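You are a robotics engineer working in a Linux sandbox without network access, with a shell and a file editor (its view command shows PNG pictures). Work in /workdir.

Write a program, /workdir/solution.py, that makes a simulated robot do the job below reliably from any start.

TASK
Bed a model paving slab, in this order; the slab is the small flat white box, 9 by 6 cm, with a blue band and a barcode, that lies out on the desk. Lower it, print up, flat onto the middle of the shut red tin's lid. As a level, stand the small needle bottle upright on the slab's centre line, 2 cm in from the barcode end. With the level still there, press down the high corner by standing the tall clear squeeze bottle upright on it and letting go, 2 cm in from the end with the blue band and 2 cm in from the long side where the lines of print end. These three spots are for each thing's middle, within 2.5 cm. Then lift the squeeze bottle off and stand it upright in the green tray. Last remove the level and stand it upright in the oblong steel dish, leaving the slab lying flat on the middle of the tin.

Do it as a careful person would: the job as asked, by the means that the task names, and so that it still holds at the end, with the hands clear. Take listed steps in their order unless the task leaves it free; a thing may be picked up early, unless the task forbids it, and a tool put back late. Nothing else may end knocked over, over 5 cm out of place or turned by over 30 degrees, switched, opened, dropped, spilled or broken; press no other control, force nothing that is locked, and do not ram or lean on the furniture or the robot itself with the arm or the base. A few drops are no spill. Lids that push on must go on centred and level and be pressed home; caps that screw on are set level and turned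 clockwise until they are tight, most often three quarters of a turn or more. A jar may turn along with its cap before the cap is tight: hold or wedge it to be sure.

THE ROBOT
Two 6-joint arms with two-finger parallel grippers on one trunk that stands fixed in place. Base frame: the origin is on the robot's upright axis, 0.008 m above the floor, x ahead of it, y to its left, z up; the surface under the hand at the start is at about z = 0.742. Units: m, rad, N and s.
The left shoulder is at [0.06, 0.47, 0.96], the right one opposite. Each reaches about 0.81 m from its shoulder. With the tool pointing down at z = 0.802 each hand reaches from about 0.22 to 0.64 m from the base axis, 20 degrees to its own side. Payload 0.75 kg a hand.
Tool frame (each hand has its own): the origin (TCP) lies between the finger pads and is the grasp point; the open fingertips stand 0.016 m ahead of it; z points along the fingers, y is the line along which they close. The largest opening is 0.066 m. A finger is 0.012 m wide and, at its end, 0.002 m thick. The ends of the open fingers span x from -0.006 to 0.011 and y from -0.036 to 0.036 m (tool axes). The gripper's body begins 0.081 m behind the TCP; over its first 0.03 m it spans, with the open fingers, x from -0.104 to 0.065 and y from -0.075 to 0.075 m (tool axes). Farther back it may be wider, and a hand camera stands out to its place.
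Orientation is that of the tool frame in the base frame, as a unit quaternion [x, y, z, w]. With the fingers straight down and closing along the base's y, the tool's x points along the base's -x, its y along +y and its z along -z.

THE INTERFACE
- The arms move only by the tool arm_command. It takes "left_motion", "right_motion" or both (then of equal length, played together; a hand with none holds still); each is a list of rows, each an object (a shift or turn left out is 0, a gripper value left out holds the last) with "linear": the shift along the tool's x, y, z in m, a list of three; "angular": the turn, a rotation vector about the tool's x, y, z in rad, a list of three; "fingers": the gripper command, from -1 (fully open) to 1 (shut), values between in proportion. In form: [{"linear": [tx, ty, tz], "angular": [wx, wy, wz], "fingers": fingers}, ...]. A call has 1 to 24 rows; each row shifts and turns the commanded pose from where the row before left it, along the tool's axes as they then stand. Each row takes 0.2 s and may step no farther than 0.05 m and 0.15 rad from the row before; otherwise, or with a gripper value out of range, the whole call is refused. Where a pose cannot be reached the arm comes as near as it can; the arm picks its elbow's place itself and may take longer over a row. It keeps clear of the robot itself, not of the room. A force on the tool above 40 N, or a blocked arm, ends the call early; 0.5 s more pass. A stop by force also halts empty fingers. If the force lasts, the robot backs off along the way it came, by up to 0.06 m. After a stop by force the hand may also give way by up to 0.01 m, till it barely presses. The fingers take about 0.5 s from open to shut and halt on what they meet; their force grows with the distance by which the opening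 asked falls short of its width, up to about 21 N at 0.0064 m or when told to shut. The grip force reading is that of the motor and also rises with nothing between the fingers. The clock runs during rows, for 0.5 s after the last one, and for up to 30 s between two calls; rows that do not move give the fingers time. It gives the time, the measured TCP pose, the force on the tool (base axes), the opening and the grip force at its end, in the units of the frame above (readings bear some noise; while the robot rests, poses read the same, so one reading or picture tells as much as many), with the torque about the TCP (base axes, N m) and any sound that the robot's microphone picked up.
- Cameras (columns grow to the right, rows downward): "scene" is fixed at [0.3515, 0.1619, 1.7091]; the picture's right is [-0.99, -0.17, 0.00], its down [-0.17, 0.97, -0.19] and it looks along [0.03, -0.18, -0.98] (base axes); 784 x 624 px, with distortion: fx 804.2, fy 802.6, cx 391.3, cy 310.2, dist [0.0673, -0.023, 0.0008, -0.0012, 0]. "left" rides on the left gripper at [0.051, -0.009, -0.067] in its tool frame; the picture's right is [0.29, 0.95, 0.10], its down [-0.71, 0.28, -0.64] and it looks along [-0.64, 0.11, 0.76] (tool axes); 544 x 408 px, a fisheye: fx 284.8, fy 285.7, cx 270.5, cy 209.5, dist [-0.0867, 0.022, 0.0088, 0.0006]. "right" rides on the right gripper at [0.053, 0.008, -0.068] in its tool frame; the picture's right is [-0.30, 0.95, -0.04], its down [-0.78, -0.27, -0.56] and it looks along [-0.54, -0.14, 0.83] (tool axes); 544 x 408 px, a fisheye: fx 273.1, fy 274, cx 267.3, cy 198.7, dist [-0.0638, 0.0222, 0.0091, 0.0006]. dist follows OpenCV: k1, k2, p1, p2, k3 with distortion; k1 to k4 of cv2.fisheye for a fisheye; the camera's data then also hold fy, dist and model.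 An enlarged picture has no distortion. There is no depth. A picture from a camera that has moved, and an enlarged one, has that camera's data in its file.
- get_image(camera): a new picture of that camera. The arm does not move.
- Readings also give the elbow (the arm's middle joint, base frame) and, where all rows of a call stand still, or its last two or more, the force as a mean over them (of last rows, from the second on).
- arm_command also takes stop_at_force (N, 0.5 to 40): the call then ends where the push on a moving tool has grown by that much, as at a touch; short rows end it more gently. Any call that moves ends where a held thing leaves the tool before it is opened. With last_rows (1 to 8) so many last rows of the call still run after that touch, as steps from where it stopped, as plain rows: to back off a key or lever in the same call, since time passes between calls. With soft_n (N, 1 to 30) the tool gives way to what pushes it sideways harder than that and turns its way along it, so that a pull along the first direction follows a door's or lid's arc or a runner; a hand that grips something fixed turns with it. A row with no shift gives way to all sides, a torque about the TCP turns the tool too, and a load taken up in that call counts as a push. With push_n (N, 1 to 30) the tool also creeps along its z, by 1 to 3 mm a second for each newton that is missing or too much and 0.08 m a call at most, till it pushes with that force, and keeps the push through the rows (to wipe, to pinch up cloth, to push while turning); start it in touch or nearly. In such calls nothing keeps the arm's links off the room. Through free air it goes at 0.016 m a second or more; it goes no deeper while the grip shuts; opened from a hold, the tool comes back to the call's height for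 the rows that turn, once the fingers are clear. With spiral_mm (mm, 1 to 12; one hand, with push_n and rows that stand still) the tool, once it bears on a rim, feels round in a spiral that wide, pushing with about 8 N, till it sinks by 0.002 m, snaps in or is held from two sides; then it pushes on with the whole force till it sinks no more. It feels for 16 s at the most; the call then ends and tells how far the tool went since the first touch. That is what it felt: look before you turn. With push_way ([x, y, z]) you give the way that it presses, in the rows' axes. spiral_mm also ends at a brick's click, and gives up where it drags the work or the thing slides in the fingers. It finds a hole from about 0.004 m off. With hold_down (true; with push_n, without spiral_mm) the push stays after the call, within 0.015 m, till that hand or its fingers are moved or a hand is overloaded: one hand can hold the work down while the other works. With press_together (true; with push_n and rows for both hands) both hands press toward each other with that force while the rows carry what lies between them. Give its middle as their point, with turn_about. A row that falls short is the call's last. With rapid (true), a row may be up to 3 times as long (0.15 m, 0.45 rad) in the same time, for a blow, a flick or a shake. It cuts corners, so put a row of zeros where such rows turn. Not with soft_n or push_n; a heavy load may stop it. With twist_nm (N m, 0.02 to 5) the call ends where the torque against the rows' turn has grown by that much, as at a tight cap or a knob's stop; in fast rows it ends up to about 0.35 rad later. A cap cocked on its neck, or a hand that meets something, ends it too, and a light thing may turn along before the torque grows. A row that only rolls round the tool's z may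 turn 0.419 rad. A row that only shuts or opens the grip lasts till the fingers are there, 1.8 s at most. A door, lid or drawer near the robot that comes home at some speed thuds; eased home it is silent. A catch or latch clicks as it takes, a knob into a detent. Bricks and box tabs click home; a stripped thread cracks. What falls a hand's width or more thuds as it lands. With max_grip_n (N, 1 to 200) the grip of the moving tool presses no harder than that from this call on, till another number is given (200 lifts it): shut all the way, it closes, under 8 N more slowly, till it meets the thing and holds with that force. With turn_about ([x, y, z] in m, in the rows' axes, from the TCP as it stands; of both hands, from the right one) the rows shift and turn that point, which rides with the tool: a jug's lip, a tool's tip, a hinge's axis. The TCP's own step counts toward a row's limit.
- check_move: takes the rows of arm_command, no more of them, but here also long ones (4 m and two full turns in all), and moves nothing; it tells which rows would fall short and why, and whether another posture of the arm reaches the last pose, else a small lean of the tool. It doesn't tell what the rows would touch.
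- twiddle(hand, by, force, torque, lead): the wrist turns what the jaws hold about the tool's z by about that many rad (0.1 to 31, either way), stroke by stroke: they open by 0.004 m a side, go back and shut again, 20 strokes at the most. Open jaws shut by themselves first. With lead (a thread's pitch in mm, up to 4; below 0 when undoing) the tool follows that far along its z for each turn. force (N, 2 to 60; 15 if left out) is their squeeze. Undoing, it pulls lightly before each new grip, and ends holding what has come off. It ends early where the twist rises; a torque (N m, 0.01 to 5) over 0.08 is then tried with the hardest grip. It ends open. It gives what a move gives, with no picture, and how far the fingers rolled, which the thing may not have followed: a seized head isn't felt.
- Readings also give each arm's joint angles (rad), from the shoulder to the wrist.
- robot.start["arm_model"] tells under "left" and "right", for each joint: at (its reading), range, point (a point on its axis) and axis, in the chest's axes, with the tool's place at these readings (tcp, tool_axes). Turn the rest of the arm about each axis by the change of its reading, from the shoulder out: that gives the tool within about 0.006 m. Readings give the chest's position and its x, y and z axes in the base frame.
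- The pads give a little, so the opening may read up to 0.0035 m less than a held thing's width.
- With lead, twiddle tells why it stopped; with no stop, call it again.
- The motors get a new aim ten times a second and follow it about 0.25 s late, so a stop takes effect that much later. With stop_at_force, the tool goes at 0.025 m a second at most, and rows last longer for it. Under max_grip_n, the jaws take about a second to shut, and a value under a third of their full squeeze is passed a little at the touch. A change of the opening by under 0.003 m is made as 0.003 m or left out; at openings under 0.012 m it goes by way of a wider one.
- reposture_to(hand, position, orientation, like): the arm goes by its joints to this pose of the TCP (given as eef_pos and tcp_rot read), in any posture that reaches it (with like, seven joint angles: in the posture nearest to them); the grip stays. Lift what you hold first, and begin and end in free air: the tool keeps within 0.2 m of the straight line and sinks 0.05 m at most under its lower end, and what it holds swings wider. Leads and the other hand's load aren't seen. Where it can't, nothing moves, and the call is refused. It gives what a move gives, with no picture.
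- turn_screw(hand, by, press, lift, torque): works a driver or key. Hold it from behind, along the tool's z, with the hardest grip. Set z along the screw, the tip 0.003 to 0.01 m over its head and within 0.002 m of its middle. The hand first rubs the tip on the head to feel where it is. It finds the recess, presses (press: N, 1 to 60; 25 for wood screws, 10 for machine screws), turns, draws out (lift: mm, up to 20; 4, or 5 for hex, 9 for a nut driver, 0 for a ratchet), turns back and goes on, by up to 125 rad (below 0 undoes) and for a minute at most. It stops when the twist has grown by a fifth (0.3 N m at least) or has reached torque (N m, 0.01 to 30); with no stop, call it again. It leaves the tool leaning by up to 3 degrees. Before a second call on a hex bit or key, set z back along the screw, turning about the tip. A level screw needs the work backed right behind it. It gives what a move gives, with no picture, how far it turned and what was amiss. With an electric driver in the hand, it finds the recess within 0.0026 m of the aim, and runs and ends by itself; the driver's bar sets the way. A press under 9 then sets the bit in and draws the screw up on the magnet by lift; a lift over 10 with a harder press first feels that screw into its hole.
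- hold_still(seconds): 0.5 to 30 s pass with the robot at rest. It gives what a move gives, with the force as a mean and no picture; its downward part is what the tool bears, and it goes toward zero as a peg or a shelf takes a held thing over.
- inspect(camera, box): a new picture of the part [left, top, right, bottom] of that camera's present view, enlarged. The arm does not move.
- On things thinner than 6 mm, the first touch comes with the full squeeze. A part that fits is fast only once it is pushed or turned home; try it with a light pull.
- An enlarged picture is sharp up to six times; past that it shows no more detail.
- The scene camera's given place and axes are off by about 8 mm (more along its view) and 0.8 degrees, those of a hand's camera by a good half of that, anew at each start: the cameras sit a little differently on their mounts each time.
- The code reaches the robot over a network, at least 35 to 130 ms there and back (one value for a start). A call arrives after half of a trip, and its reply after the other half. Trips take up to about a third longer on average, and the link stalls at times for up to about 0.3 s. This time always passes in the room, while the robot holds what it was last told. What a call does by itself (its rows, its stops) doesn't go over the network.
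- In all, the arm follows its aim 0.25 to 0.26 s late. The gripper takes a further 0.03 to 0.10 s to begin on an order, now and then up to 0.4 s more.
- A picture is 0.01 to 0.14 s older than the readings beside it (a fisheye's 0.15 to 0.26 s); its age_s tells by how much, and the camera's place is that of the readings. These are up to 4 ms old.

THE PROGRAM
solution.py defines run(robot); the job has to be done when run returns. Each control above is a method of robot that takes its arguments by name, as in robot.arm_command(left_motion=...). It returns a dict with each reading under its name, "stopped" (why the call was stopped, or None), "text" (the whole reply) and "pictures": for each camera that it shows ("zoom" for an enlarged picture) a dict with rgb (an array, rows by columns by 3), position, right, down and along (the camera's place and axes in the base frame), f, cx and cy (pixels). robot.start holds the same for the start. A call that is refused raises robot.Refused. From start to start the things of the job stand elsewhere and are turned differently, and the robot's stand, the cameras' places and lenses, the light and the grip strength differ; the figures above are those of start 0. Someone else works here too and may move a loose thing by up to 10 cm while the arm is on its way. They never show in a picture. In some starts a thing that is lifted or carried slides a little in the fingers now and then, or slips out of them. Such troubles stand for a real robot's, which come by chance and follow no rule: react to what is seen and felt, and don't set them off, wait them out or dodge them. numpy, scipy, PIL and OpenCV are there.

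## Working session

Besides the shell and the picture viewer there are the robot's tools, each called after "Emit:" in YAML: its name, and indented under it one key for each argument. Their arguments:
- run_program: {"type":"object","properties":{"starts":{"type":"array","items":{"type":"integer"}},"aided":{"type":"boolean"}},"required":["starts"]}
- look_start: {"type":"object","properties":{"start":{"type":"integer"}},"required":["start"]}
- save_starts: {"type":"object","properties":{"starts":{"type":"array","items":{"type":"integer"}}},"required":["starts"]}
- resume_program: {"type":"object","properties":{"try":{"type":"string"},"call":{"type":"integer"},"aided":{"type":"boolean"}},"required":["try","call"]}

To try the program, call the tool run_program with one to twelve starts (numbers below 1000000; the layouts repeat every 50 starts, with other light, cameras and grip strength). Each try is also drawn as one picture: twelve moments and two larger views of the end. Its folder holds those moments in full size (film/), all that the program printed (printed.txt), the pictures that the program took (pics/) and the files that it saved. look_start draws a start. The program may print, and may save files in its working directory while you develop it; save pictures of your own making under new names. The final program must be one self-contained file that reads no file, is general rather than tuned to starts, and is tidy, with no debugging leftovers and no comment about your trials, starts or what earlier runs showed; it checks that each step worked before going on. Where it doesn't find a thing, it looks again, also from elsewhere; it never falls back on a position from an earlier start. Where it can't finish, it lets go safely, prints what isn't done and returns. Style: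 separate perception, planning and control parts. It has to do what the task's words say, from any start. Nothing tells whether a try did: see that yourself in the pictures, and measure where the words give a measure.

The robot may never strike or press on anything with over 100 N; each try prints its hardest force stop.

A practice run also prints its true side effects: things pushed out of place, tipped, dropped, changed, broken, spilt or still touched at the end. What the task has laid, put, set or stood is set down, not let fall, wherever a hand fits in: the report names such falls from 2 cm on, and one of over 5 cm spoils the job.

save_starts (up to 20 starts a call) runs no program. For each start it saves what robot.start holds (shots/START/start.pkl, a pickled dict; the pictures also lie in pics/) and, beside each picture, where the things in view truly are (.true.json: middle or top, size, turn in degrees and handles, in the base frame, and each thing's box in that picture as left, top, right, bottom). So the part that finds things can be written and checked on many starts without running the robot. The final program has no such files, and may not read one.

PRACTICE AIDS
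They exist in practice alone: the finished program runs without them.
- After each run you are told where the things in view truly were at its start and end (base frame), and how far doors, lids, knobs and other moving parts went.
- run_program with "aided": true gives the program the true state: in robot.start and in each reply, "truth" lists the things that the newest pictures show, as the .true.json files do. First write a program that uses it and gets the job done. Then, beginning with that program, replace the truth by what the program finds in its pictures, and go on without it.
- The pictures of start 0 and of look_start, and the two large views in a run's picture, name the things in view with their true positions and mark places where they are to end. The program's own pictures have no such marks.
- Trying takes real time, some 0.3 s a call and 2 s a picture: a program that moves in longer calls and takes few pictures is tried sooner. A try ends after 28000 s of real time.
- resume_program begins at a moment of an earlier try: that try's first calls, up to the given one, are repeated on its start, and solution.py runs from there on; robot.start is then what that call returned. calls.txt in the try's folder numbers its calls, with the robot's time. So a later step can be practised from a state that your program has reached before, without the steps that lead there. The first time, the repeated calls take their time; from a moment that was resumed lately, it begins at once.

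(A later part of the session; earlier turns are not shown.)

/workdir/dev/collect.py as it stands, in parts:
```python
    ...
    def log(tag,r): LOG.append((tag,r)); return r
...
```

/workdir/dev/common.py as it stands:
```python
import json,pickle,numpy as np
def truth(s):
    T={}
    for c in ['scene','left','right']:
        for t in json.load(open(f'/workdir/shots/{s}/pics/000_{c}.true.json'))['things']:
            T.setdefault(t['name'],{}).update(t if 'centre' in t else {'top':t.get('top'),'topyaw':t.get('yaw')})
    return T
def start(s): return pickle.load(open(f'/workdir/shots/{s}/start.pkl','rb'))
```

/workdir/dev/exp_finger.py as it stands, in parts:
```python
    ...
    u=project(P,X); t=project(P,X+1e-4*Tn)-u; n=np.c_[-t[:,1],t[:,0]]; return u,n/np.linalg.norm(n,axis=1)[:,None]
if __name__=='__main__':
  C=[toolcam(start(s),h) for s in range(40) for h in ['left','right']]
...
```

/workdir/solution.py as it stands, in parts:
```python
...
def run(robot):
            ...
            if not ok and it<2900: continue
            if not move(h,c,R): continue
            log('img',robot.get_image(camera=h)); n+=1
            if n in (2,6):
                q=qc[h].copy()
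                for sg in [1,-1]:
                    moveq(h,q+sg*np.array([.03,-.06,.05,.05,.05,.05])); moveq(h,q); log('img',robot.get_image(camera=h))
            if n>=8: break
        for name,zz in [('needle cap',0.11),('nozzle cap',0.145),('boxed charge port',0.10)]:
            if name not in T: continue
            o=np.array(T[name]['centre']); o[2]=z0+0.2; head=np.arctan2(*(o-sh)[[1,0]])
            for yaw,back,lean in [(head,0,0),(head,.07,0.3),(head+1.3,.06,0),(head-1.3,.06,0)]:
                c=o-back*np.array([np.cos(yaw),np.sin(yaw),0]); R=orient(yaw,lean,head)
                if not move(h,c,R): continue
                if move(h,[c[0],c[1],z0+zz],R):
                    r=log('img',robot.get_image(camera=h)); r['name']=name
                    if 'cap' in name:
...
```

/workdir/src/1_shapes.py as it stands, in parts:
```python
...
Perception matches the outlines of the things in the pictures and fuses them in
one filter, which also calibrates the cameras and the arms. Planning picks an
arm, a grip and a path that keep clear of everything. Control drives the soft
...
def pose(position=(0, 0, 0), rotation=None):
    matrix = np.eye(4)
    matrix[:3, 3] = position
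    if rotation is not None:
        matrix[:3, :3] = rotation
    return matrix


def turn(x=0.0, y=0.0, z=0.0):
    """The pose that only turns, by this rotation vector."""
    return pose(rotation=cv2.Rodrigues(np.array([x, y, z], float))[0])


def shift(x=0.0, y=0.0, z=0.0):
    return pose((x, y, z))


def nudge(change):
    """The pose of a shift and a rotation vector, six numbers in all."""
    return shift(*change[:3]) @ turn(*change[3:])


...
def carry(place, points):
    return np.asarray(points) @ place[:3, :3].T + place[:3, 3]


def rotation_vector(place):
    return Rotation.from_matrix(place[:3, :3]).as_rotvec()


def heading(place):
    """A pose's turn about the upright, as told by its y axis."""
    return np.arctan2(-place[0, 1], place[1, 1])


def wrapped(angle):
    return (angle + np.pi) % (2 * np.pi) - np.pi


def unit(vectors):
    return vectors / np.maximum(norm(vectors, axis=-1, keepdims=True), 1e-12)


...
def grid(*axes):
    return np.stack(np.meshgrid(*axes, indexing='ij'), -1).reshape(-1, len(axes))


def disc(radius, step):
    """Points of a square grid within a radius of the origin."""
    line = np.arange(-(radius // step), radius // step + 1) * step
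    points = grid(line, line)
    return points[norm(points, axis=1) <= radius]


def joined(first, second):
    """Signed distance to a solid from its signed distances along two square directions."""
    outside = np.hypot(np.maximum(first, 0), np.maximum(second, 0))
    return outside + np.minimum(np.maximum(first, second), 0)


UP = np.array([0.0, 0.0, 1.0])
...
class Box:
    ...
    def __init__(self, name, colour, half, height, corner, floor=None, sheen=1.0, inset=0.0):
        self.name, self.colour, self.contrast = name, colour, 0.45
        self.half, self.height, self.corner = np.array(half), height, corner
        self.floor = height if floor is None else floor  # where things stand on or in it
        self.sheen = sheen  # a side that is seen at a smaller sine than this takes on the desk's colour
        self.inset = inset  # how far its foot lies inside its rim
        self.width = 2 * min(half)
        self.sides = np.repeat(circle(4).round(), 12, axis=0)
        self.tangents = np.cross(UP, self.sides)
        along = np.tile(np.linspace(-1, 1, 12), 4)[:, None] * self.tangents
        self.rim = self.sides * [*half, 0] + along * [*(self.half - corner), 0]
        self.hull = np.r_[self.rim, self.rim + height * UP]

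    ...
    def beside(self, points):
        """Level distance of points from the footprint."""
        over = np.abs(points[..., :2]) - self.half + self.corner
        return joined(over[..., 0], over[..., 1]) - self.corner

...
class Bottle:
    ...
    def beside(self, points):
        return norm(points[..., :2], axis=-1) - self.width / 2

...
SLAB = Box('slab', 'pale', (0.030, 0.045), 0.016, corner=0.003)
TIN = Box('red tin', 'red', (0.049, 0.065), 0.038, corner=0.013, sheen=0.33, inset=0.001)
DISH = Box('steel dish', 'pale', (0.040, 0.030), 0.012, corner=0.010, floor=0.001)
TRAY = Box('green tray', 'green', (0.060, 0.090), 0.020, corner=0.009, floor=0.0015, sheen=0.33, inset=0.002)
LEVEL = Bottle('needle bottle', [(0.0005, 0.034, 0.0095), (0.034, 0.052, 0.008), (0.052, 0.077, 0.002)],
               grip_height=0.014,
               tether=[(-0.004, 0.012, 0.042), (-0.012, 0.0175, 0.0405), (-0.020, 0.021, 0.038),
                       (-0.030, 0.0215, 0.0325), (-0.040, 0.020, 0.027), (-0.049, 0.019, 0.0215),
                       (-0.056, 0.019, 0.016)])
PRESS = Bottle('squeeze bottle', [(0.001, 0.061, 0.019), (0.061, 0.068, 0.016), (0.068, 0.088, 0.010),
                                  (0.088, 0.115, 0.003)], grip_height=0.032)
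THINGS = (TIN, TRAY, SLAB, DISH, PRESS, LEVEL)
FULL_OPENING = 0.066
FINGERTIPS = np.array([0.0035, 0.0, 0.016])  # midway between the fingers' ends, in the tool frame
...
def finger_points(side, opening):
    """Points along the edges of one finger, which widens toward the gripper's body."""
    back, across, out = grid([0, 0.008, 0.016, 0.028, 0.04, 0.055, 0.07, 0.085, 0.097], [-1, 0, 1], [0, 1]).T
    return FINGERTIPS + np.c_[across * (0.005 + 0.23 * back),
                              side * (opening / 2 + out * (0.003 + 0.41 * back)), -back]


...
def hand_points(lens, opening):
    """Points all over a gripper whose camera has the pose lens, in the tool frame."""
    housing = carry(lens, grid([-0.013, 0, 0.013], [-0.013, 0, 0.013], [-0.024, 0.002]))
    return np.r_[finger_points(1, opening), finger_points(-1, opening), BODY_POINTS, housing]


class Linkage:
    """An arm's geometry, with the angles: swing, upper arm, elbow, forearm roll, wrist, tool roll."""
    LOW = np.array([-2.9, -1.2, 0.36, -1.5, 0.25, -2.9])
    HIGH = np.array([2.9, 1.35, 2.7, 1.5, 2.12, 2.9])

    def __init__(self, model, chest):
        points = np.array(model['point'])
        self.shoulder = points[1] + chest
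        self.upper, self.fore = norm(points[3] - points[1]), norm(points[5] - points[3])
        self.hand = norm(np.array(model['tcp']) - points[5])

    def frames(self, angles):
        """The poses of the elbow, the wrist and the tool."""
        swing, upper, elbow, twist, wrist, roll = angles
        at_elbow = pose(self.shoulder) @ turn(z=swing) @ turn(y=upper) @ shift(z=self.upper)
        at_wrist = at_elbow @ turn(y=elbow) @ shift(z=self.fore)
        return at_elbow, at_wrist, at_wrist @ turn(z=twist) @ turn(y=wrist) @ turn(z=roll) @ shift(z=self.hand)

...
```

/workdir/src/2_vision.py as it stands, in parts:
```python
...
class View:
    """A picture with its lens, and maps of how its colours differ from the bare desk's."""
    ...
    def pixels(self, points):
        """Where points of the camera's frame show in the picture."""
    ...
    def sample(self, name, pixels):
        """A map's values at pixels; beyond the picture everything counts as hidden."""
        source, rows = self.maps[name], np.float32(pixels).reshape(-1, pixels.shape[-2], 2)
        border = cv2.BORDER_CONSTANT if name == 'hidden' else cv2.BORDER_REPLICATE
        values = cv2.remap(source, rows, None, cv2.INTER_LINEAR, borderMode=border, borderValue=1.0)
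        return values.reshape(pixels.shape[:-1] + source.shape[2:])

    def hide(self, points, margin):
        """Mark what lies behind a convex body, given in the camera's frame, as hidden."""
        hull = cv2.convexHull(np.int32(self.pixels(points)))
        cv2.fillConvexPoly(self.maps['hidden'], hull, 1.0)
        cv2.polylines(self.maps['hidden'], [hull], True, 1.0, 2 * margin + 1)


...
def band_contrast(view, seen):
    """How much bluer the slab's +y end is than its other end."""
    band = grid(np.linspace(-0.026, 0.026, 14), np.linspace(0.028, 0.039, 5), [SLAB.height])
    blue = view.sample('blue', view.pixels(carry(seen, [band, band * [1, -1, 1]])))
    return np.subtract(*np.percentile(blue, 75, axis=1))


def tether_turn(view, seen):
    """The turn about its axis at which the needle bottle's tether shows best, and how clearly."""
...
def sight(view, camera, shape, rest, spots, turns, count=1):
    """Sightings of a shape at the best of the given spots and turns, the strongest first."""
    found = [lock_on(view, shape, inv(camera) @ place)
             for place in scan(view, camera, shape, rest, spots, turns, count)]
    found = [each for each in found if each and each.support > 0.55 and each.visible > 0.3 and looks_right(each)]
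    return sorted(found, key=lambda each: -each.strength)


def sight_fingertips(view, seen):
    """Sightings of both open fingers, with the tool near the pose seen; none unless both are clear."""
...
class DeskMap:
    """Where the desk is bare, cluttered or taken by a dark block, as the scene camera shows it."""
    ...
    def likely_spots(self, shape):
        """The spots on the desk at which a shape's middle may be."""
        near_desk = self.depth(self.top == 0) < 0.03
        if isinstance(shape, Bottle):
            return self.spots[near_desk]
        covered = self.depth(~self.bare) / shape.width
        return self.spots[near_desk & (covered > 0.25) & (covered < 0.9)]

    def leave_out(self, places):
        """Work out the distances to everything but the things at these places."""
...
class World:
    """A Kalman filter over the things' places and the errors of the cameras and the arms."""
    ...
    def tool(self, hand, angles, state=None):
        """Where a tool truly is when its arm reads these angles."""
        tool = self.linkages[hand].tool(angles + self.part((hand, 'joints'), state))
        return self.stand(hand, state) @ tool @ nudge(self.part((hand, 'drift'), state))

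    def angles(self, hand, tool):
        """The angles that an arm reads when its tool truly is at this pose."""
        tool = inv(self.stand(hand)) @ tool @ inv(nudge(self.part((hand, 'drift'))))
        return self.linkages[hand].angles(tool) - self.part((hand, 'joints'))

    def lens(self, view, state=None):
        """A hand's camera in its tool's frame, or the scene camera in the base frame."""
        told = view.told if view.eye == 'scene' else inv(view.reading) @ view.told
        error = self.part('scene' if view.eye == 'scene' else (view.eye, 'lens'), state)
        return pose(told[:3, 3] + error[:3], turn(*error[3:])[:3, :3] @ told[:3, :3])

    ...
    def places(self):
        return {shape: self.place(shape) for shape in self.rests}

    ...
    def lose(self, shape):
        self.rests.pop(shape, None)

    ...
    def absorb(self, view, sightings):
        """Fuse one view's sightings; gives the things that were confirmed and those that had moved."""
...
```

View /workdir/view/a.png

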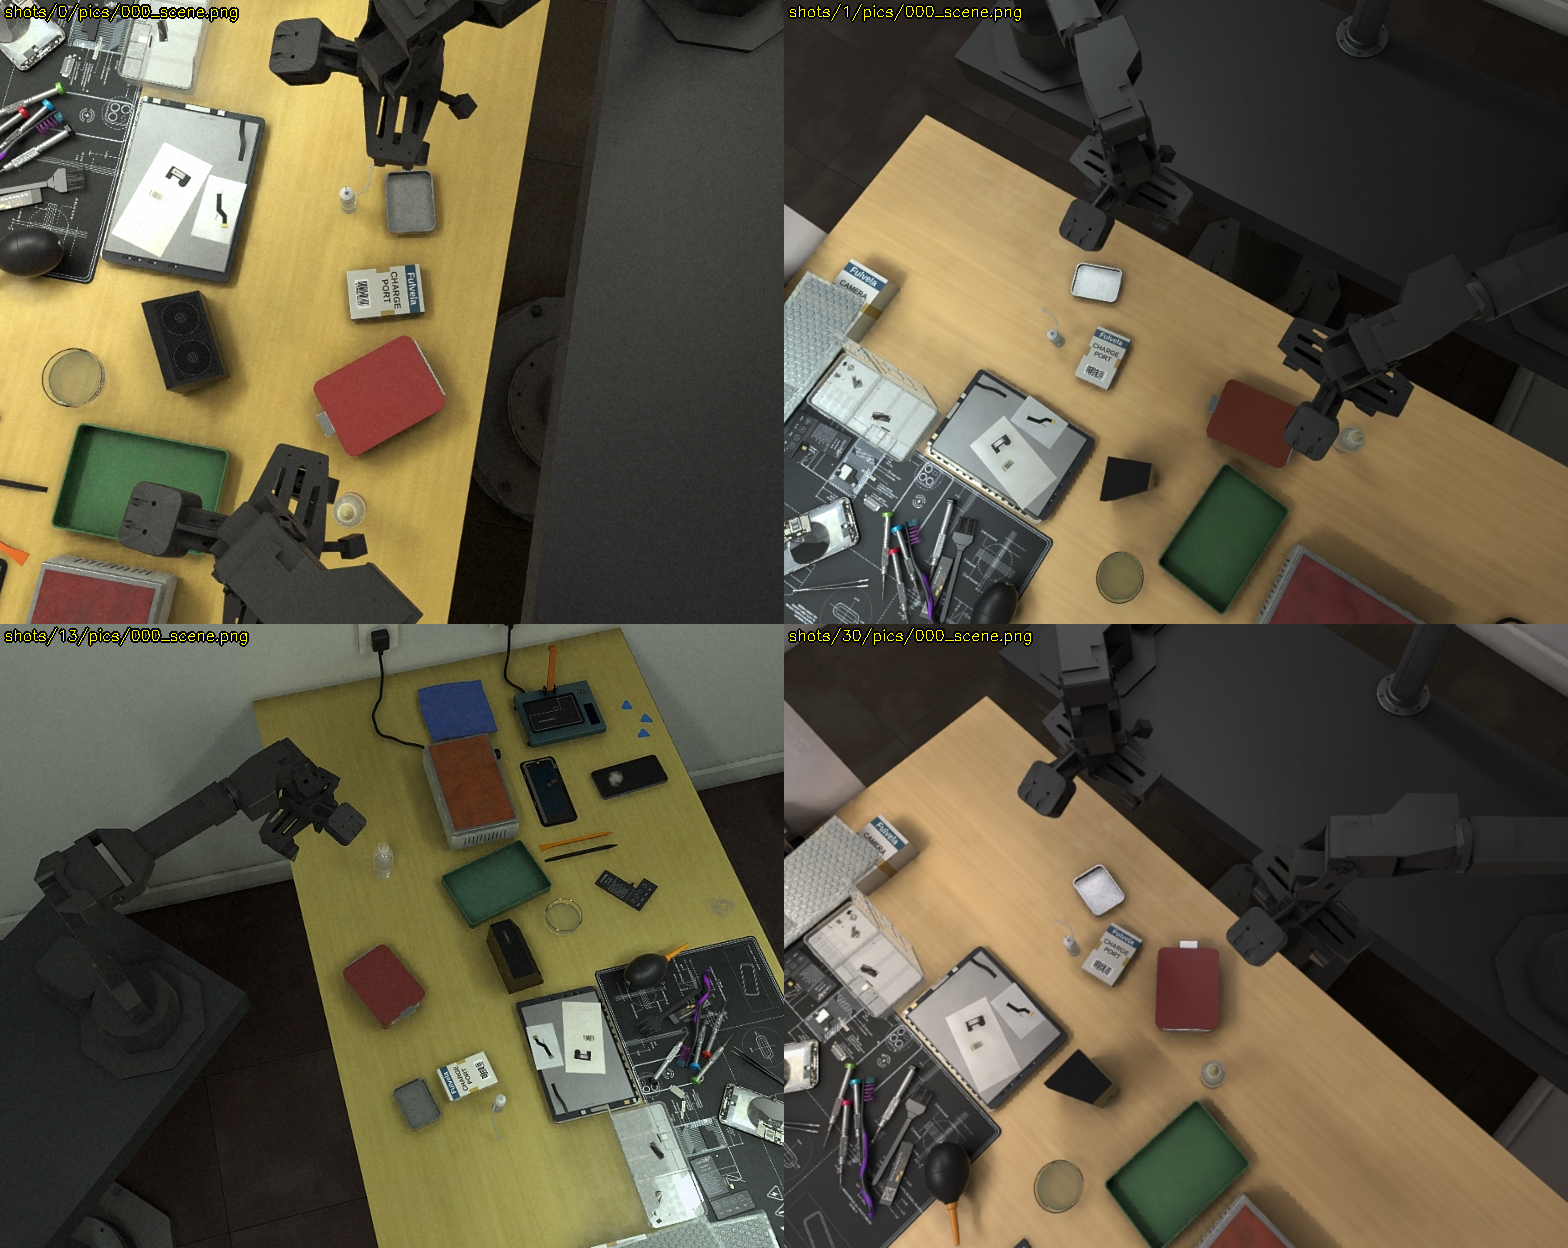

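```bash
cd /workdir; cat > dev/t_kin.py <<'E'
import sys,time; sys.path.insert(0,'/workdir/dev')
from common import *
np.set_printoptions(precision=4,suppress=True,linewidth=160)
exec(open('/workdir/src/1_shapes.py').read()+open('/workdir/src/2_vision.py').read())
for s in (0,3,7):
    LOG=pickle.load(open(f'runs/006_start{s}/log.pkl','rb')); S=LOG[0][1]
    for h in ('left','right'):
        K=Linkage(S['arm_model'][h],np.array(S['chest position'])); A=[];Q=[];E=[];B=[]
        sg=np.array([-1,1,1,-1,1,-1]) if h=='left' else np.ones(6)
        for t,r in LOG:
            if t=='move' and r['qc'][0]==h:
                P=pose(r[h+'_eef_pos'],Rotation.from_quat(r[h+'_tcp_rot']).as_matrix())
                A.append(K.angles(P)); Q.append(np.delete(r[h+'_joint angles'],2)); B.append(np.delete(r['before'],2)-Q[-1])
                d=inv(P)@K.tool(sg*Q[-1]); E.append(np.r_[d[:3,3],rotation_vector(d)])
        A,Q=np.array(A),np.array(Q)
        print(s,h,K.shoulder,K.upper,K.fore,K.hand); print(np.array([np.polyfit(Q[:,j],A[:,j],1) for j in range(6)]).T); print(' fk err',np.mean(E,0),np.std(E,0),'settle',np.abs(B).max(0))
print(S['arm_model']['left']); print({k:v for k,v in r.items() if k not in('truth','pictures','text')}); print(r['text'][:600]); print(r['truth'][:3])
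print(np.array([start(s)['pictures']['scene']['position'] for s in range(40)]).round(2).tolist())
# zoom exposure
for s in (0,3):
    LOG=pickle.load(open(f'runs/006_start{s}/log.pkl','rb'))
    w=[r for t,r in LOG if t=='img'][0]['pictures']['scene']; vw=View(w,'scene')
    for t,r in LOG:
        if t=='zoom':
            z=r['pictures']['zoom']; vz=View(z,'scene')
            g=grid(np.arange(20,760,8),np.arange(20,600,8)).astype(float); d=np.c_[(g-vz.centre)/vz.focal,np.ones(len(g))]
            p=vw.pixels(carry(inv(vw.told)@vz.told,d))
            print(r['name'],np.median(vz.sample('rgb',g)/vw.sample('rgb',p),0))
E
OMP_NUM_THREADS=1 python dev/t_kin.py; df -h /workdir | tail -1
```

```text
0 left [0.06   0.4702 0.9598] 0.3058691877257335 0.29997341548877293 0.19971987883032574
[[-1.0005  1.0002  1.001  -1.0126  1.0015 -0.9998]
 [ 0.0006  0.1959 -0.1983 -0.0003 -0.0014 -0.0011]]
 fk err [ 0.0299  0.0134 -0.0246 -0.0001  0.0005  0.0013] [0.0188 0.0362 0.0155 0.0011 0.0012 0.0012] settle [0.003 0.005 0.009 0.004 0.009 0.005]
0 right [ 0.06   -0.4698  0.9598] 0.30589610981508086 0.2999722320482348 0.19981626560417948
[[ 1.0001  0.9987  0.9983  1.0091  0.9992  1.0004]
 [-0.0003  0.1956 -0.1928 -0.0006  0.0007  0.0009]]
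 fk err [ 0.0279 -0.0065 -0.0366 -0.0003  0.0007 -0.0007] [0.0161 0.0305 0.0143 0.0009 0.0011 0.0009] settle [0.004 0.007 0.014 0.007 0.011 0.009]
3 left [0.0601 0.4701 0.96  ] 0.30589849623690535 0.3000076332362228 0.19971812636813915
[[-1.0003  1.0006  1.0004 -1.019   1.0003 -1.0002]
 [-0.0001  0.1956 -0.196   0.0002 -0.0011 -0.0009]]
 fk err [ 0.0335  0.0044 -0.0283  0.0002  0.0007  0.0005] [0.0182 0.0323 0.0164 0.001  0.0012 0.0011] settle [0.004 0.006 0.012 0.005 0.007 0.009]
3 right [ 0.0601 -0.4699  0.96  ] 0.3058178052370398 0.30005682795097327 0.19972165631197836
[[ 1.0003  0.9997  0.999   1.0042  1.0003  1.0006]
 [-0.0005  0.1953 -0.1932  0.0002 -0.0015  0.0004]]
 fk err [ 0.0244  0.0002 -0.0398  0.0002  0.0011 -0.0007] [0.0169 0.0297 0.0151 0.0009 0.001  0.0014] settle [0.004 0.009 0.016 0.003 0.012 0.007]
7 left [0.0599 0.47   0.9599] 0.30588190531641457 0.29993302585744036 0.19971865210840972
[[-1.0007  1.0004  0.9998 -1.0177  1.0009 -1.0004]
 [ 0.0007  0.196  -0.1962  0.0002 -0.0013 -0.0003]]
 fk err [ 0.0301  0.0076 -0.0326 -0.0002  0.0008  0.0007] [0.0179 0.0293 0.0198 0.0013 0.0013 0.0013] settle [0.006 0.005 0.009 0.005 0.007 0.011]
7 right [ 0.0599 -0.47    0.9599] 0.30584245944603566 0.30003618115154046 0.19981914322706926
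[[ 1.0002  1.0008  1.0012  1.01    0.9999  1.    ]
 [-0.0001  0.1957 -0.1984 -0.0001  0.0007  0.0007]]
 fk err [ 0.0326 -0.0021 -0.0323  0.0001  0.0004 -0.0007] [0.0177 0.0304 0.015  0.0013 0.0011 0.0013] settle [0.004 0.009 0.016 0.004 0.013 0.01 ]
{'at': [1.06343, 0.35832, 0.00017, 1.09101, 0.00035, 1.70641, 1.06151], 'range': [[-3.05433, 3.05433], [-1.81514, 1.22173], [0.0, 0.0], [0.03491, 3.10669], [-3.05433, 3.05433], [-1.8326, 2.19911], [-3.05433, 3.05433]], 'point': [[0.06, 0.47, -0.048], [0.06, 0.47, 0.0], [0.06, 0.47, 0.0], [0.1382, 0.3293, 0.2601], [0.2347, 0.1558, 0.2843], [0.2829, 0.0691, 0.2964], [0.2822, 0.0703, 0.1917]], 'axis': [[0.0, 0.0, -1.0], [0.874, 0.4859, 0.0], [0.0, 0.0, 0.0], [0.874, 0.4859, 0.0], [-0.4824, 0.8676, -0.1212], [0.874, 0.4859, -0.0003], [0.0072, -0.0123, 0.9999]], 'slides': [False, False, False, False, False, False, False], 'tcp': [0.2816, 0.0715, 0.0967], 'tool_axes': [[-1.0, 0.0011, 0.0064], [0.0012, 0.9999, 0.0122], [-0.0064, 0.0123, -0.9999]]}
{'stopped': None, 'clock': 202.8, 'left_eef_pos': [0.2218, 0.6024, 1.0453], 'left_tcp_rot': [0.003, 1.0, -0.016, 0.001], 'left_ft_force': [8.0, 5.8, 3.5], 'left_mean force': [8.04, 4.93, 3.17], 'left_wrist_torque': [0.29, -0.2, 0.0], 'left_gripper_width': 0.0661, 'left_grip_force': 0.0, 'left_joint angles': [-0.709, -0.485, 0.0, 2.084, 0.024, 1.562, -0.716], 'left_elbow': [-0.0061, 0.4131, 1.2531], 'right_eef_pos': [0.2214, -0.6006, 1.0479], 'right_tcp_rot': [0.0, 1.0, 0.01, 0.001], 'right_ft_force': [9.5, -5.3, 3.8], 'right_mean force': [9.67, -5.9, 4.01], 'right_wrist_torque': [-0.17, -0.34, -0.05], 'right_gripper_width': 0.0661, 'right_grip_force': 0.2, 'right_joint angles': [-0.696, -0.494, 0.0, 2.08, 0.017, 1.569, -0.698], 'right_elbow': [-0.009, -0.412, 1.252], 'chest position': [-0.0001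, 0.0, 0.9599], 'chest axes': [[1.0, 0.0, 0.0], [0.0, 1.0, 0.0], [0.0, 0.0, 1.0]], 'before': [-0.693, -0.492, 0.0, 2.08, 0.017, 1.567, -0.695], 'qc': ('right', array([-0.6816, -0.5069,  2.0822, -0.0004,  1.567 , -0.6825]))}
clock: 202.8
left_eef_pos: [0.2218, 0.6024, 1.0453]
left_tcp_rot: [0.003, 1.0, -0.016, 0.001]
left_ft_force: [8.0, 5.8, 3.5]
left_mean force: [8.04, 4.93, 3.17]
left_wrist_torque: [0.29, -0.2, 0.0]
left_gripper_width: 0.0661
left_grip_force: 0.0
left_joint angles: [-0.709, -0.485, 0.0, 2.084, 0.024, 1.562, -0.716]
left_elbow: [-0.0061, 0.4131, 1.2531]
right_eef_pos: [0.2214, -0.6006, 1.0479]
right_tcp_rot: [0.0, 1.0, 0.01, 0.001]
right_ft_force: [9.5, -5.3, 3.8]
right_mean force: [9.67, -5.9, 4.01]
right_wrist_torque: [-0.17, -0.34, -0.05]
right_gripper_width: 0.0661
right_grip_force: 0.2
righ
[{'name': 'boxed charge port', 'centre': [0.482, -0.141, 0.756], 'size': [0.06, 0.09, 0.016], 'yaw': 94.0, 'tilt': 0, 'foot_top_z': [0.748, 0.764]}, {'name': 'red battery tin', 'centre': [0.445, 0.09, 0.766], 'size': [0.096, 0.128, 0.036], 'yaw': -82.0, 'tilt': 0, 'foot_top_z': [0.748, 0.784]}, {'name': 'needle bottle', 'centre': [0.441, -0.288, 0.772], 'size': [0.069, 0.032, 0.048], 'yaw': 91.0, 'tilt': 0, 'foot_top_z': [0.748, 0.796]}]
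[[0.35, 0.16, 1.71], [0.59, 0.13, 1.72], [0.69, -0.06, 1.68], [0.61, 0.19, 1.7], [0.64, -0.1, 1.74], [0.63, -0.07, 1.69], [0.43, 0.2, 1.68], [0.58, -0.15, 1.71], [0.49, 0.06, 1.71], [0.4, 0.16, 1.72], [0.61, 0.25, 1.68], [0.49, 0.12, 1.7], [0.32, 0.13, 1.75], [0.7, 0.27, 2.21], [0.54, 0.21, 1.69], [0.56, 0.33, 1.67], [0.12, -0.22, 1.69], [0.37, 0.3, 2.04], [0.06, 0.06, 2.03], [0.58, 0.02, 1.73], [0.84, 0.01, 1.98], [0.48, 0.06, 1.7], [0.44, 0.52, 1.84], [0.34, 0.16, 1.69], [0.62, -0.12, 1.7], [0.38, -0.02, 1.74], [0.57, 0.06, 1.76], [0.65, 0.05, 1.69], [0.64, 0.06, 1.71], [0.55, -0.14, 1.71], [0.59, 0.2, 1.7], [0.54, 0.78, 1.91], [0.48, 0.04, 1.72], [0.29, 0.43, 1.88], [0.27, 0.08, 1.74], [0.68, -0.12, 2.04], [0.57, 0.01, 1.72], [0.64, -0.16, 1.69], [0.77, 0.03, 1.99], [0.66, 0.18, 1.68]]
boxed charge port [0.872  0.8641 0.8563]
needle cap [0.8357 0.8308 0.8111]
squeeze bottle [0.8134 0.7951 0.7889]
steel parts dish [0.8566 0.8428 0.8344]
red battery tin [0.8217 0.809     nan]
green ready tray [0.7871 0.7817 0.7708]
boxed charge port [0.7651 0.75   0.7453]
needle cap [0.6668 0.6504 0.6346]
squeeze bottle [0.7617 0.7492 0.7511]
steel parts dish [0.6495 0.6355 0.623 ]
red battery tin [0.7658 0.7522 0.75  ]
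green ready tray [0.7494 0.7461 0.7414]
/dev/vda        252G  2.5G   79G   4% //workdir/dev/t_kin.py:28: RuntimeWarning: invalid value encountered in divide
  print(r['name'],np.median(vz.sample('rgb',g)/vw.sample('rgb',p),0))
```

```bash
cd /workdir; python - <<'E'
p='src/1_shapes.py'; s=open(p).read()
s=s.replace("grip_height=0.014","grip_height=0.025").replace("grip_height=0.032","grip_height=0.044")
s=s.replace("""        self.width = 2 * min(half)
""","""        self.width, self.grip_height = 2 * min(half), height / 2
""")
s=s.replace("0.36, -1.5, 0.25, -2.9])","0.36, -2.6, 0.25, -2.9])").replace("2.7, 1.5, 2.12, 2.9])","2.7, 2.6, 2.12, 2.9])")
s=s.replace('''def wrapped(angle):''','''def upright(place, height):
    """A pose set level at a height."""
    return shift(*place[:2, 3], height) @ turn(z=heading(place))


def stands(place):
    return place[2, 2] > 0.9


def wrapped(angle):''')
open(p,'w').write(s)
E
cat > src/3_eyes.py <<'E'

class Eyes:
    """Takes pictures and keeps the world up to date with them."""
    SMALL_TURNS = np.radians([-6, -3, 0, 3, 6])

    def __init__(self, robot, world, arms):
        self.robot, self.world, self.arms = robot, world, arms
        self.fingertip_views = dict.fromkeys(arms, 0)
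        self.band = 0.0  # the evidence that the slab's +y end is the blue one

    def hand_view(self, arm):
        view = View(self.robot.get_image(camera=arm.hand)['pictures'][arm.hand], arm.hand, arm.reading)
        to_camera = inv(self.world.lens(view))
        for side in (1, -1):
            view.hide(carry(to_camera, finger_points(side, arm.opening)), 5)
        return view

    def scene_view(self):
        view = View(self.robot.get_image(camera='scene')['pictures']['scene'], 'scene')
        cube = grid(*[[-0.035, 0.035]] * 3)
        for arm in self.arms.values():
            elbow, wrist, tool = arm.linkage.frames(arm.angles)
            for part in (np.r_[arm.linkage.shoulder + cube, carry(elbow, cube)],
                         np.r_[carry(elbow, cube), carry(wrist, cube)],
                         carry(tool, hand_points(arm.lens, arm.opening))):
                view.hide(carry(inv(view.told), part), 3)
        return view

    def enlarged(self, view, point):
        """An enlarged scene view round a point of the world."""
        point = carry(inv(self.world.camera(view)), point)
        half = 0.11 * view.focal / point[2] * [1, 0.8]
        middle = np.clip(view.pixels(point), half, view.size - half)
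        reply = self.robot.inspect(camera='scene', box=np.int32([*middle - half, *middle + half]).tolist())
        return View(reply['pictures']['zoom'], 'scene', shrink=2)

    def near(self, view, shape, place, radius, turns=(0,)):
        """The best sighting of a thing within a radius of a place, as a list of one at most."""
        if isinstance(shape, Bottle) and stands(place):
            turns = (0,)
        spots = place[:2, 3] + disc(radius, 0.003)
        return sight(view, self.world.camera(view), shape, shift(*-place[:2, 3]) @ place, spots, turns, 2)[:1]

    def take_in(self, view, sightings):
        """Fuse sightings, then read which way round the slab and the needle bottle are."""
        world = self.world
        seen, moved = world.absorb(view, sightings)
        for each in sightings:
            if each.shape is SLAB and SLAB in seen:
                self.band = band_contrast(view, each.seen) + (0 if SLAB in moved else self.band)
                if self.band < 0:
                    self.band = -self.band
                    world.rests[SLAB] = world.rests[SLAB] @ turn(z=np.pi)
            if each.shape is LEVEL and LEVEL in seen:
                angle, clarity = tether_turn(view, inv(world.camera(view)) @ world.place(LEVEL))
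                if clarity > 0.45:
                    world.rests[LEVEL] = world.rests[LEVEL] @ turn(z=angle)
        return seen

    def look(self, arm, wanted=(), radius=0.015):
        """Look with a hand's camera, and farther round for wanted things; gives the things seen."""
        world, view = self.world, self.hand_view(arm)
        if arm.load:
            view.hide(carry(inv(world.lens(view)) @ arm.held, arm.load.hull), 8)
        elif arm.opening > FULL_OPENING - 0.001 and self.fingertip_views[arm.hand] < 2:
            self.fingertip_views[arm.hand] += bool(self.take_in(view, sight_fingertips(view, inv(world.lens(view)))))
        seen = set()
        for reach, turns in ((radius, self.SMALL_TURNS), (0.012, (0,))):
            seen |= self.take_in(view, [each for shape, place in world.places().items() if shape not in seen
                                        for each in self.near(view, shape, place, reach, turns)])
        for shape in set(wanted) - seen:
            found = self.near(view, shape, world.place(shape), 0.12, np.radians(np.arange(-90, 90, 6)))
            seen |= self.take_in(view, [each for each in found if each.support > 0.8])
        return seen

    def survey(self):
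        """Look over the desk with the scene camera; gives the things that weren't found."""
        world, view = self.world, self.scene_view()
        seen = self.take_in(view, [each for shape, place in world.places().items()
                                   for each in self.near(view, shape, place, 0.012, self.SMALL_TURNS)
                                   if each.support > 0.65])
        world.desk = DeskMap(view, world.camera(view))
        for shape in THINGS:
            if shape in world.rests and isinstance(shape, Bottle) and world.place(shape)[2, 3] > 0.0005:
                seen.add(shape)
            if shape not in seen and self.search(view, shape, {each: world.place(each) for each in seen}):
                seen.add(shape)
        world.desk.leave_out(world.places())
        return [shape for shape in THINGS if shape not in seen]

    def search(self, view, shape, others):
        """Search the whole scene view for a thing, apart from where the others are."""
        world, camera = self.world, self.world.camera(view)
        spots = world.desk.likely_spots(shape)
        reach = np.min([norm(spots - arm.linkage.shoulder[:2], axis=1) for arm in self.arms.values()], axis=0)
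        spots = spots[reach < 0.85]
        for other, place in others.items():
            spots = spots[other.beside(carry(inv(place), np.pad(spots, ((0, 0), (0, 1))))) > shape.width / 3]
        turns = (0,) if isinstance(shape, Bottle) else np.radians(np.arange(0, 180, 6))
        for each in sight(view, camera, shape, np.eye(4), spots, turns, 4):
            place = upright(camera @ each.seen, 0)
            if isinstance(shape, Bottle):
                close = self.enlarged(view, place[:3, 3] + 0.03 * UP)
                each = next(iter(self.near(close, shape, place, 0.009)), None)
            if each and each.support > 0.7:
                world.put(shape, place)
                if shape is SLAB:
                    self.band = 0.0
                return shape in self.take_in(each.view, [each])
        return False

E
cat > src/4_plan.py <<'E'

# =============================================================================
# Planning
# =============================================================================

Plan = namedtuple('Plan', 'cost hand grip place')  # grip: the tool's pose in the frame of the thing at place

HOVER = 0.11  # how far back along its fingers a hand starts and ends its way to a thing
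OPENINGS = {SLAB: FULL_OPENING, PRESS: FULL_OPENING, LEVEL: 0.046}


def pointing_down(yaw, lean):
    """The tool's orientation with its camera looking toward yaw and its fingers tipped that way by lean."""
    return turn(z=yaw) @ turn(y=np.pi - lean)


def shortfall(value, wanted, scale):
    """A cost that grows as a value falls below the wanted one."""
    return (max(0.0, wanted - value) / scale) ** 2


class Planner:
    """Chooses arms, grips, places and routes among the things as they stand now."""
    BLOCK_HEIGHT, CLUTTER_HEIGHT = 0.125, 0.07

    def __init__(self, world, arms, without=None):
        self.world, self.arms = world, arms
        self.places = {shape: place for shape, place in world.places().items() if shape is not without}
        self.stances = {}

    def gaps(self, points, moving=None):
        """How near points come to the bottles, the flat things, dark blocks and other clutter."""
        gaps = {Bottle: 1.0, Box: 1.0}
        for shape, place in self.places.items():
            if shape is not moving:
                gaps[type(shape)] = min(gaps[type(shape)], shape.distance(carry(inv(place), points)).min())
        return [*gaps.values(), *(joined(self.world.desk.gap(kind, points) - 0.004, points[:, 2] - height).min()
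                                  for kind, height in (('block', self.BLOCK_HEIGHT), ('clutter', self.CLUTTER_HEIGHT)))]

    def stance_cost(self, hand, shape, tool):
        """What it costs to bring an open hand along its fingers to a pose; infinite if it can't be done."""
        key = hand, shape, np.int32(np.round(tool * 2000)).tobytes()
        if key not in self.stances:
            self.stances[key] = self.posture_cost(hand, tool)
            if np.isfinite(self.stances[key]):
                self.stances[key] += self.crowding_cost(hand, shape, tool)
        return self.stances[key]

    def posture_cost(self, hand, tool):
        postures = [self.world.angles(hand, each) for each in (tool, tool @ shift(z=-HOVER), shift(z=0.05) @ tool)]
        if not all(map(self.arms[hand].linkage.allows, postures)):
            return np.inf
        _, _, elbow, twist, wrist, roll = np.transpose(postures)
        return (shortfall(elbow.min(), 0.8, 0.25) + shortfall(wrist.min(), 0.6, 0.25) + abs(twist[0])
                + 0.15 * roll[0] ** 2 + shortfall(-abs(roll[0]), -2.4, 0.25))

    def crowding_cost(self, hand, shape, tool):
        points = hand_points(self.arms[hand].lens, OPENINGS[shape])
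        body = carry(tool, points[points[:, 2] < -0.05])[:, 2].min()
        swept = np.concatenate([carry(tool @ shift(z=-back), points) for back in (0.004, 0.02, 0.045, 0.075)])
        bottles, boxes, blocks, clutter = self.gaps(swept, shape)
        if body < 0.006 or bottles < 0.003 or boxes < -0.006:
            return np.inf
        return (shortfall(bottles, 0.025, 0.007) + shortfall(boxes, 0.007, 0.004) + shortfall(body, 0.03, 0.012)
                + shortfall(blocks, 0.025, 0.008) + shortfall(clutter, 0.015, 0.012))

    def grips(self, shape, place):
        """The ways to hold a thing, with what speaks against each."""
        leans, offsets = np.radians(np.arange(-20, 41, 10)), [0]
        if shape is SLAB:
            yaws, offsets = [-np.pi / 2, np.pi / 2], [0, -0.01, 0.01, -0.02, 0.02]
        elif stands(place):
            yaws = np.radians(np.arange(0, 360, 15))
        else:  # a lying bottle is taken aslant, so that the hand can stand it up
            yaws, leans = [np.arctan2(-place[2, 1], -place[2, 0])], np.radians([-45, -40, 50, 55, 60, 90])
        for yaw, lean, offset in grid(yaws, leans, offsets):
            grip = shift(0, offset, shape.grip_height) @ pointing_down(yaw, lean)
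            tilt = np.arccos(np.clip(-(place @ grip)[2, 2], -1, 1))
            room = (shape.grip_height if stands(place) else shape.width / 2) - 0.003 - 0.005 * np.sin(tilt)
            depth = min(0.012, room / np.cos(tilt))
            yield (tilt / 0.4) ** 2 + (offset / 0.012) ** 2, grip @ pose(depth * UP - FINGERTIPS)

    def takes(self, shape, place):
        """The plans that pick a thing up at a place."""
        plans = []
        for cost, grip in self.grips(shape, place):
            for hand, arm in self.arms.items():
                own = shape.distance(carry(grip, hand_points(arm.lens, OPENINGS[shape]))).min()
                plans.append(Plan(cost + (shape is not SLAB) * shortfall(own, 0.013, 0.004)
                                  + self.stance_cost(hand, shape, place @ grip), hand, grip, place))
        return [plan for plan in plans if np.isfinite(plan.cost)]

    def goals(self, shape, places, start):
        """Each of the places in all useful turns, with what speaks against each."""
        goals = []
        for cost, place in places:
            for angle in np.radians(np.arange(-15, 16, 7.5) if shape is SLAB else np.arange(0, 360, 15)):
                goal = pose(place[:3, 3]) @ turn(z=heading(start) + angle)
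                bottles, _, blocks, _ = self.gaps(carry(goal, shape.hull), shape)
                total = cost + shortfall(bottles, 0.015, 0.004) + shortfall(blocks, 0.015, 0.008)
                if shape is SLAB:
                    total += (angle / 0.2) ** 2
                if shape is LEVEL:
                    total += self.tether_cost(goal)
                goals.append((total, goal))
        return sorted(goals, key=lambda goal: goal[0])

    def tether_cost(self, place):
        """The needle bottle's stiff tether has to clear the flat things and leave the slab's blue end free."""
        knots = carry(place, LEVEL.tether)
        cost = shortfall(self.gaps(knots, LEVEL)[1], 0.012, 0.008)
        if SLAB in self.places:
            spot = carry(self.places[SLAB], [*PRESS_SPOT, SLAB.height])
            cost += shortfall(norm(knots[-1] - spot), 0.11, 0.025)
        return cost

    def best(self, shape, takes, goals):
        """The cheapest plan that brings a thing, taken in one of these ways, to one of the goals."""
        best = Plan(np.inf, None, None, None)
        for take in sorted(takes, key=lambda plan: plan.cost):
            for cost, goal in goals:
                if take.cost + cost >= best.cost:
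                    break
                total = take.cost + cost + self.stance_cost(take.hand, shape, goal @ take.grip)
                if total < best.cost:
                    best = Plan(total, take.hand, take.grip, goal)
        return best

    def free_places(self, shape, ends, count=5):
        """Roomy places on the bare desk within easy reach of the arms that are nearest to the ends."""
        desk = self.world.desk
        spots = desk.spots[::5, ::5].reshape(-1, 2)
        spots = np.pad(spots[desk.gap('room', spots) > 0.03], ((0, 0), (0, 1)))
        room = np.min([desk.gap('room', spots)] + [other.beside(carry(inv(place), spots))
                                                   for other, place in self.places.items() if other is not shape], 0)
        shoulders = np.array([arm.linkage.shoulder[:2] for arm in self.arms.values()])
        nearest = [shoulders[norm(shoulders - end[:2, 3], axis=1).argmin()] for end in ends]
        reach = np.max([np.abs(norm(spots[:, :2] - shoulder, axis=1) - 0.42) for shoulder in nearest], axis=0)
        chosen = []
        for index in np.argsort(np.maximum(reach, 0.1) - 2 * np.minimum(room, 0.08)):
            if room[index] > shape.width / 2 + 0.025 and all(norm(spots[index] - spot) > 0.05 for spot in chosen):
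                chosen.append(spots[index])
            if len(chosen) == count:
                break
        return [pose(spot) for spot in chosen]

    def transfer(self, shape, places):
        """The plan that brings a thing to one of the places, or else to a stop on the way there."""
        start = self.places[shape]
        takes, goals = self.takes(shape, start), self.goals(shape, places, start)
        best = self.best(shape, takes, goals)
        if takes and best.cost > min(plan.cost for plan in takes) + 8:
            for stop in self.free_places(shape, [start, places[0][1]]):
                first = self.best(shape, takes, self.goals(shape, [(4, stop)], start))
                if first.cost < best.cost:
                    total = first.cost + self.best(shape, self.takes(shape, first.place), goals).cost
                    best = first._replace(cost=total) if total < best.cost else best
        return best

    def within_reach(self, hand, tool):
        """The angles for a pose in free air, with the fingers tipped outward as far as the reach needs."""
        angles = self.world.angles(hand, tool)
        tip = turn(0.03 * np.sin(angles[0]), -0.03 * np.cos(angles[0]))
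        for _ in range(40):
            if angles[2] > Linkage.LOW[2]:
                break
            tool = pose(tool[:3, 3], (tip @ tool)[:3, :3])
            angles = self.world.angles(hand, tool)
        return np.clip(angles, Linkage.LOW, Linkage.HIGH)

    def route(self, arm, goal):
        """Legs of joint angles that lead up, across over everything in the way, and down to a pose."""
        start, points, margin = arm.tool, hand_points(arm.lens, arm.opening), 0.05
        if arm.load:
            points, margin = np.r_[points, carry(arm.held, arm.load.hull)], 0.022

        def rise(end, height):
            lifts = np.linspace(0, max(0.0, height - end[2, 3]), 6)
            return np.array([self.within_reach(arm.hand, shift(z=lift) @ end) for lift in lifts])

        lowest = min(max(start[2, 3], goal[2, 3]), 0.3)
        for height in np.arange(lowest, 0.31, 0.01):
            up, down = rise(start, height), rise(goal, height)[::-1]
            across = np.linspace(up[-1], down[0], 25)
            swept = np.concatenate([carry(self.world.tool(arm.hand, angles), points) for angles in across])
            if min(swept[:, 2].min(), *self.gaps(swept)) > margin:
                break
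        return [up, across, down]

E
cat > src/5_control.py <<'E'

# =============================================================================
# Control
# =============================================================================

class Trouble(Exception):
    """A step didn't go as planned; the job looks again and goes on from what it sees."""


class Lag:
    """Learns by how much each soft joint's command must lead it: a bias, and friction against its way."""
    FRICTION = np.array([0.0025, 0.02, 0.009, 0.004, 0.007, 0.005])

    def __init__(self):
        self.values = np.c_[np.zeros(6), self.FRICTION]
        self.doubt = np.array([np.diag([0.005 + 0.3 * each, 0.2 * each]) ** 2 for each in self.FRICTION])
        self.spread = 2 * self.doubt

    def lead(self, ways):
        return self.values[:, 0] + ways * self.values[:, 1]

    def learn(self, ways, lead, travel):
        self.spread = self.spread + self.doubt * min(1.0, 0.02 + travel)
        for joint in np.flatnonzero(ways):
            slope = np.array([1.0, ways[joint]])
            shared = self.spread[joint] @ slope
            gain = shared / (slope @ shared + 0.001 ** 2)
            self.values[joint] += gain * (lead[joint] - slope @ self.values[joint])
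            self.spread[joint] -= np.outer(gain, shared)
        self.values[:, 1] = np.clip(self.values[:, 1], 0.3 * self.FRICTION, 2 * self.FRICTION)


class Arm:
    """One arm and its gripper, driven through the joints' friction by their readings."""
    GRIP_FORCE = 12

    def __init__(self, robot, hand, world):
        self.robot, self.hand, self.world = robot, hand, world
        self.linkage, self.lag = world.linkages[hand], Lag()
        self.read(robot.start)
        self.command = self.angles
        self.lens = inv(self.reading) @ View(robot.start['pictures'][hand], hand).told
        self.load = self.held = None  # what is in the fingers, and its pose in the tool frame

    @property
    def tool(self):
        return self.world.tool(self.hand, self.angles)

    def read(self, reply):
        rotation = Rotation.from_quat(reply[f'{self.hand}_tcp_rot']).as_matrix()
        self.reading = pose(reply[f'{self.hand}_eef_pos'], rotation)
        self.angles = self.linkage.angles(self.reading)
        self.opening = reply[f'{self.hand}_gripper_width']

    def send(self, rows):
        for part in np.array_split(rows, -(-len(rows) // 24)):
            reply = self.robot.arm_command(**{f'{self.hand}_motion': list(part)}, max_grip_n=self.GRIP_FORCE)
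            self.read(reply)
            if reply['stopped']:
                self.command = self.angles
                raise Trouble(f"the {self.hand} arm stopped: {reply['stopped']}")

    def step(self, before, after):
        """The tool's shift and rotation vector from one set of angles to another."""
        change = inv(self.linkage.tool(before)) @ self.linkage.tool(after)
        return change[:3, 3], rotation_vector(change)

    def rows_to(self, command):
        """The rows that bring the command to these angles."""
        linear, angular = self.step(self.command, command)
        if norm(linear) > 0.048 or norm(angular) > 0.145:
            return self.rows_to((self.command + command) / 2) + self.rows_to(command)
        self.command = command
        return [{'linear': linear.tolist(), 'angular': angular.tolist()}]

    def paced(self, leg, pace):
        """A leg cut into rows of pace metres at most, easing in and out."""
        lengths = [max(norm(linear) / pace, norm(angular) / (4 * pace))
                   for linear, angular in map(self.step, leg, leg[1:])]
        marks = np.cumsum([0, *lengths])
        rows = np.arange(int(marks[-1] + min(3.0, 4 * np.sqrt(marks[-1]))) + 1)
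        speeds = np.minimum(np.minimum(rows, rows[::-1]) + 1, 4)
        reached = np.cumsum(speeds) / speeds.sum() * marks[-1]
        return np.transpose([np.interp(reached, marks, joint) for joint in np.transpose(leg)])

    def follow(self, legs, pace=0.03):
        """Lead the joints along legs of angles and wait until they rest."""
        start = before = self.angles
        rows, ways, run = [], np.zeros(6), np.zeros(6)
        for leg in legs:
            for angles in self.paced([before, *leg[1:]], pace):
                new_ways = np.sign(angles - before) * (np.abs(angles - before) > 1e-4)
                if not rows:  # take up the friction first, so that all joints set off together
                    rows += self.rows_to(before + self.lag.lead(new_ways))
                run = np.where(new_ways == ways, run, 0) + np.abs(angles - before)
                before, ways = angles, new_ways
                rows += self.rows_to(angles + self.lag.lead(ways))
        self.send(rows + [{}] * 3)
        return ways * (run > 0.002), np.abs(self.angles - start)[:3].sum()

    def travel(self, legs, pace=0.03):
        """Follow legs through free air, and learn from how far the joints trail."""
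        ways, distance = self.follow(legs, pace)
        self.lag.learn(ways, self.command - self.angles, distance)

    def line(self, goal):
        """The leg that takes the tool straight to a pose."""
        change = inv(self.tool) @ goal
        change = np.r_[change[:3, 3], rotation_vector(change)]
        return [self.world.angles(self.hand, self.tool @ nudge(share * change)) for share in np.linspace(0, 1, 8)]

    def miss(self, goal):
        """How far the tool is from a pose, in that pose's axes."""
        return (inv(goal) @ self.tool)[:3, 3]

    def reach(self, goal, tolerance=0.002, pace=0.012):
        """Go straight to a pose in free air and settle there."""
        for _ in range(4):
            if norm(self.miss(goal)) < tolerance and norm(rotation_vector(inv(goal) @ self.tool)) < 8 * tolerance:
                break
            self.travel([self.line(goal)], pace)

    def feel_down(self, depth):
        """Sink in short steps until something bears the hand or its load; False if nothing does."""
        start = self.tool
        for sunk in np.arange(0.003, depth, 0.003):
            goal = shift(z=-sunk) @ start
            self.follow([self.line(goal)], 0.003)
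            if self.tool[2, 3] - goal[2, 3] > 0.0025:
                return True
        return False

    def relax(self):
        """Take the lead off the joints, so that the hand stays put when its load changes."""
        self.send(self.rows_to(self.angles + self.lag.lead(0)))

    def set_fingers(self, opening, rows=1):
        """Open or shut the fingers, over so many rows."""
        widths = np.clip(np.linspace(self.opening, opening, rows + 1)[1:], 0, FULL_OPENING)
        self.send([{'fingers': 1 - 2 * width / FULL_OPENING} for width in widths.tolist()] + [{}] * 3)

    def park(self):
        """Lift the hand and fold the arm beside the trunk, out of the scene camera's way."""
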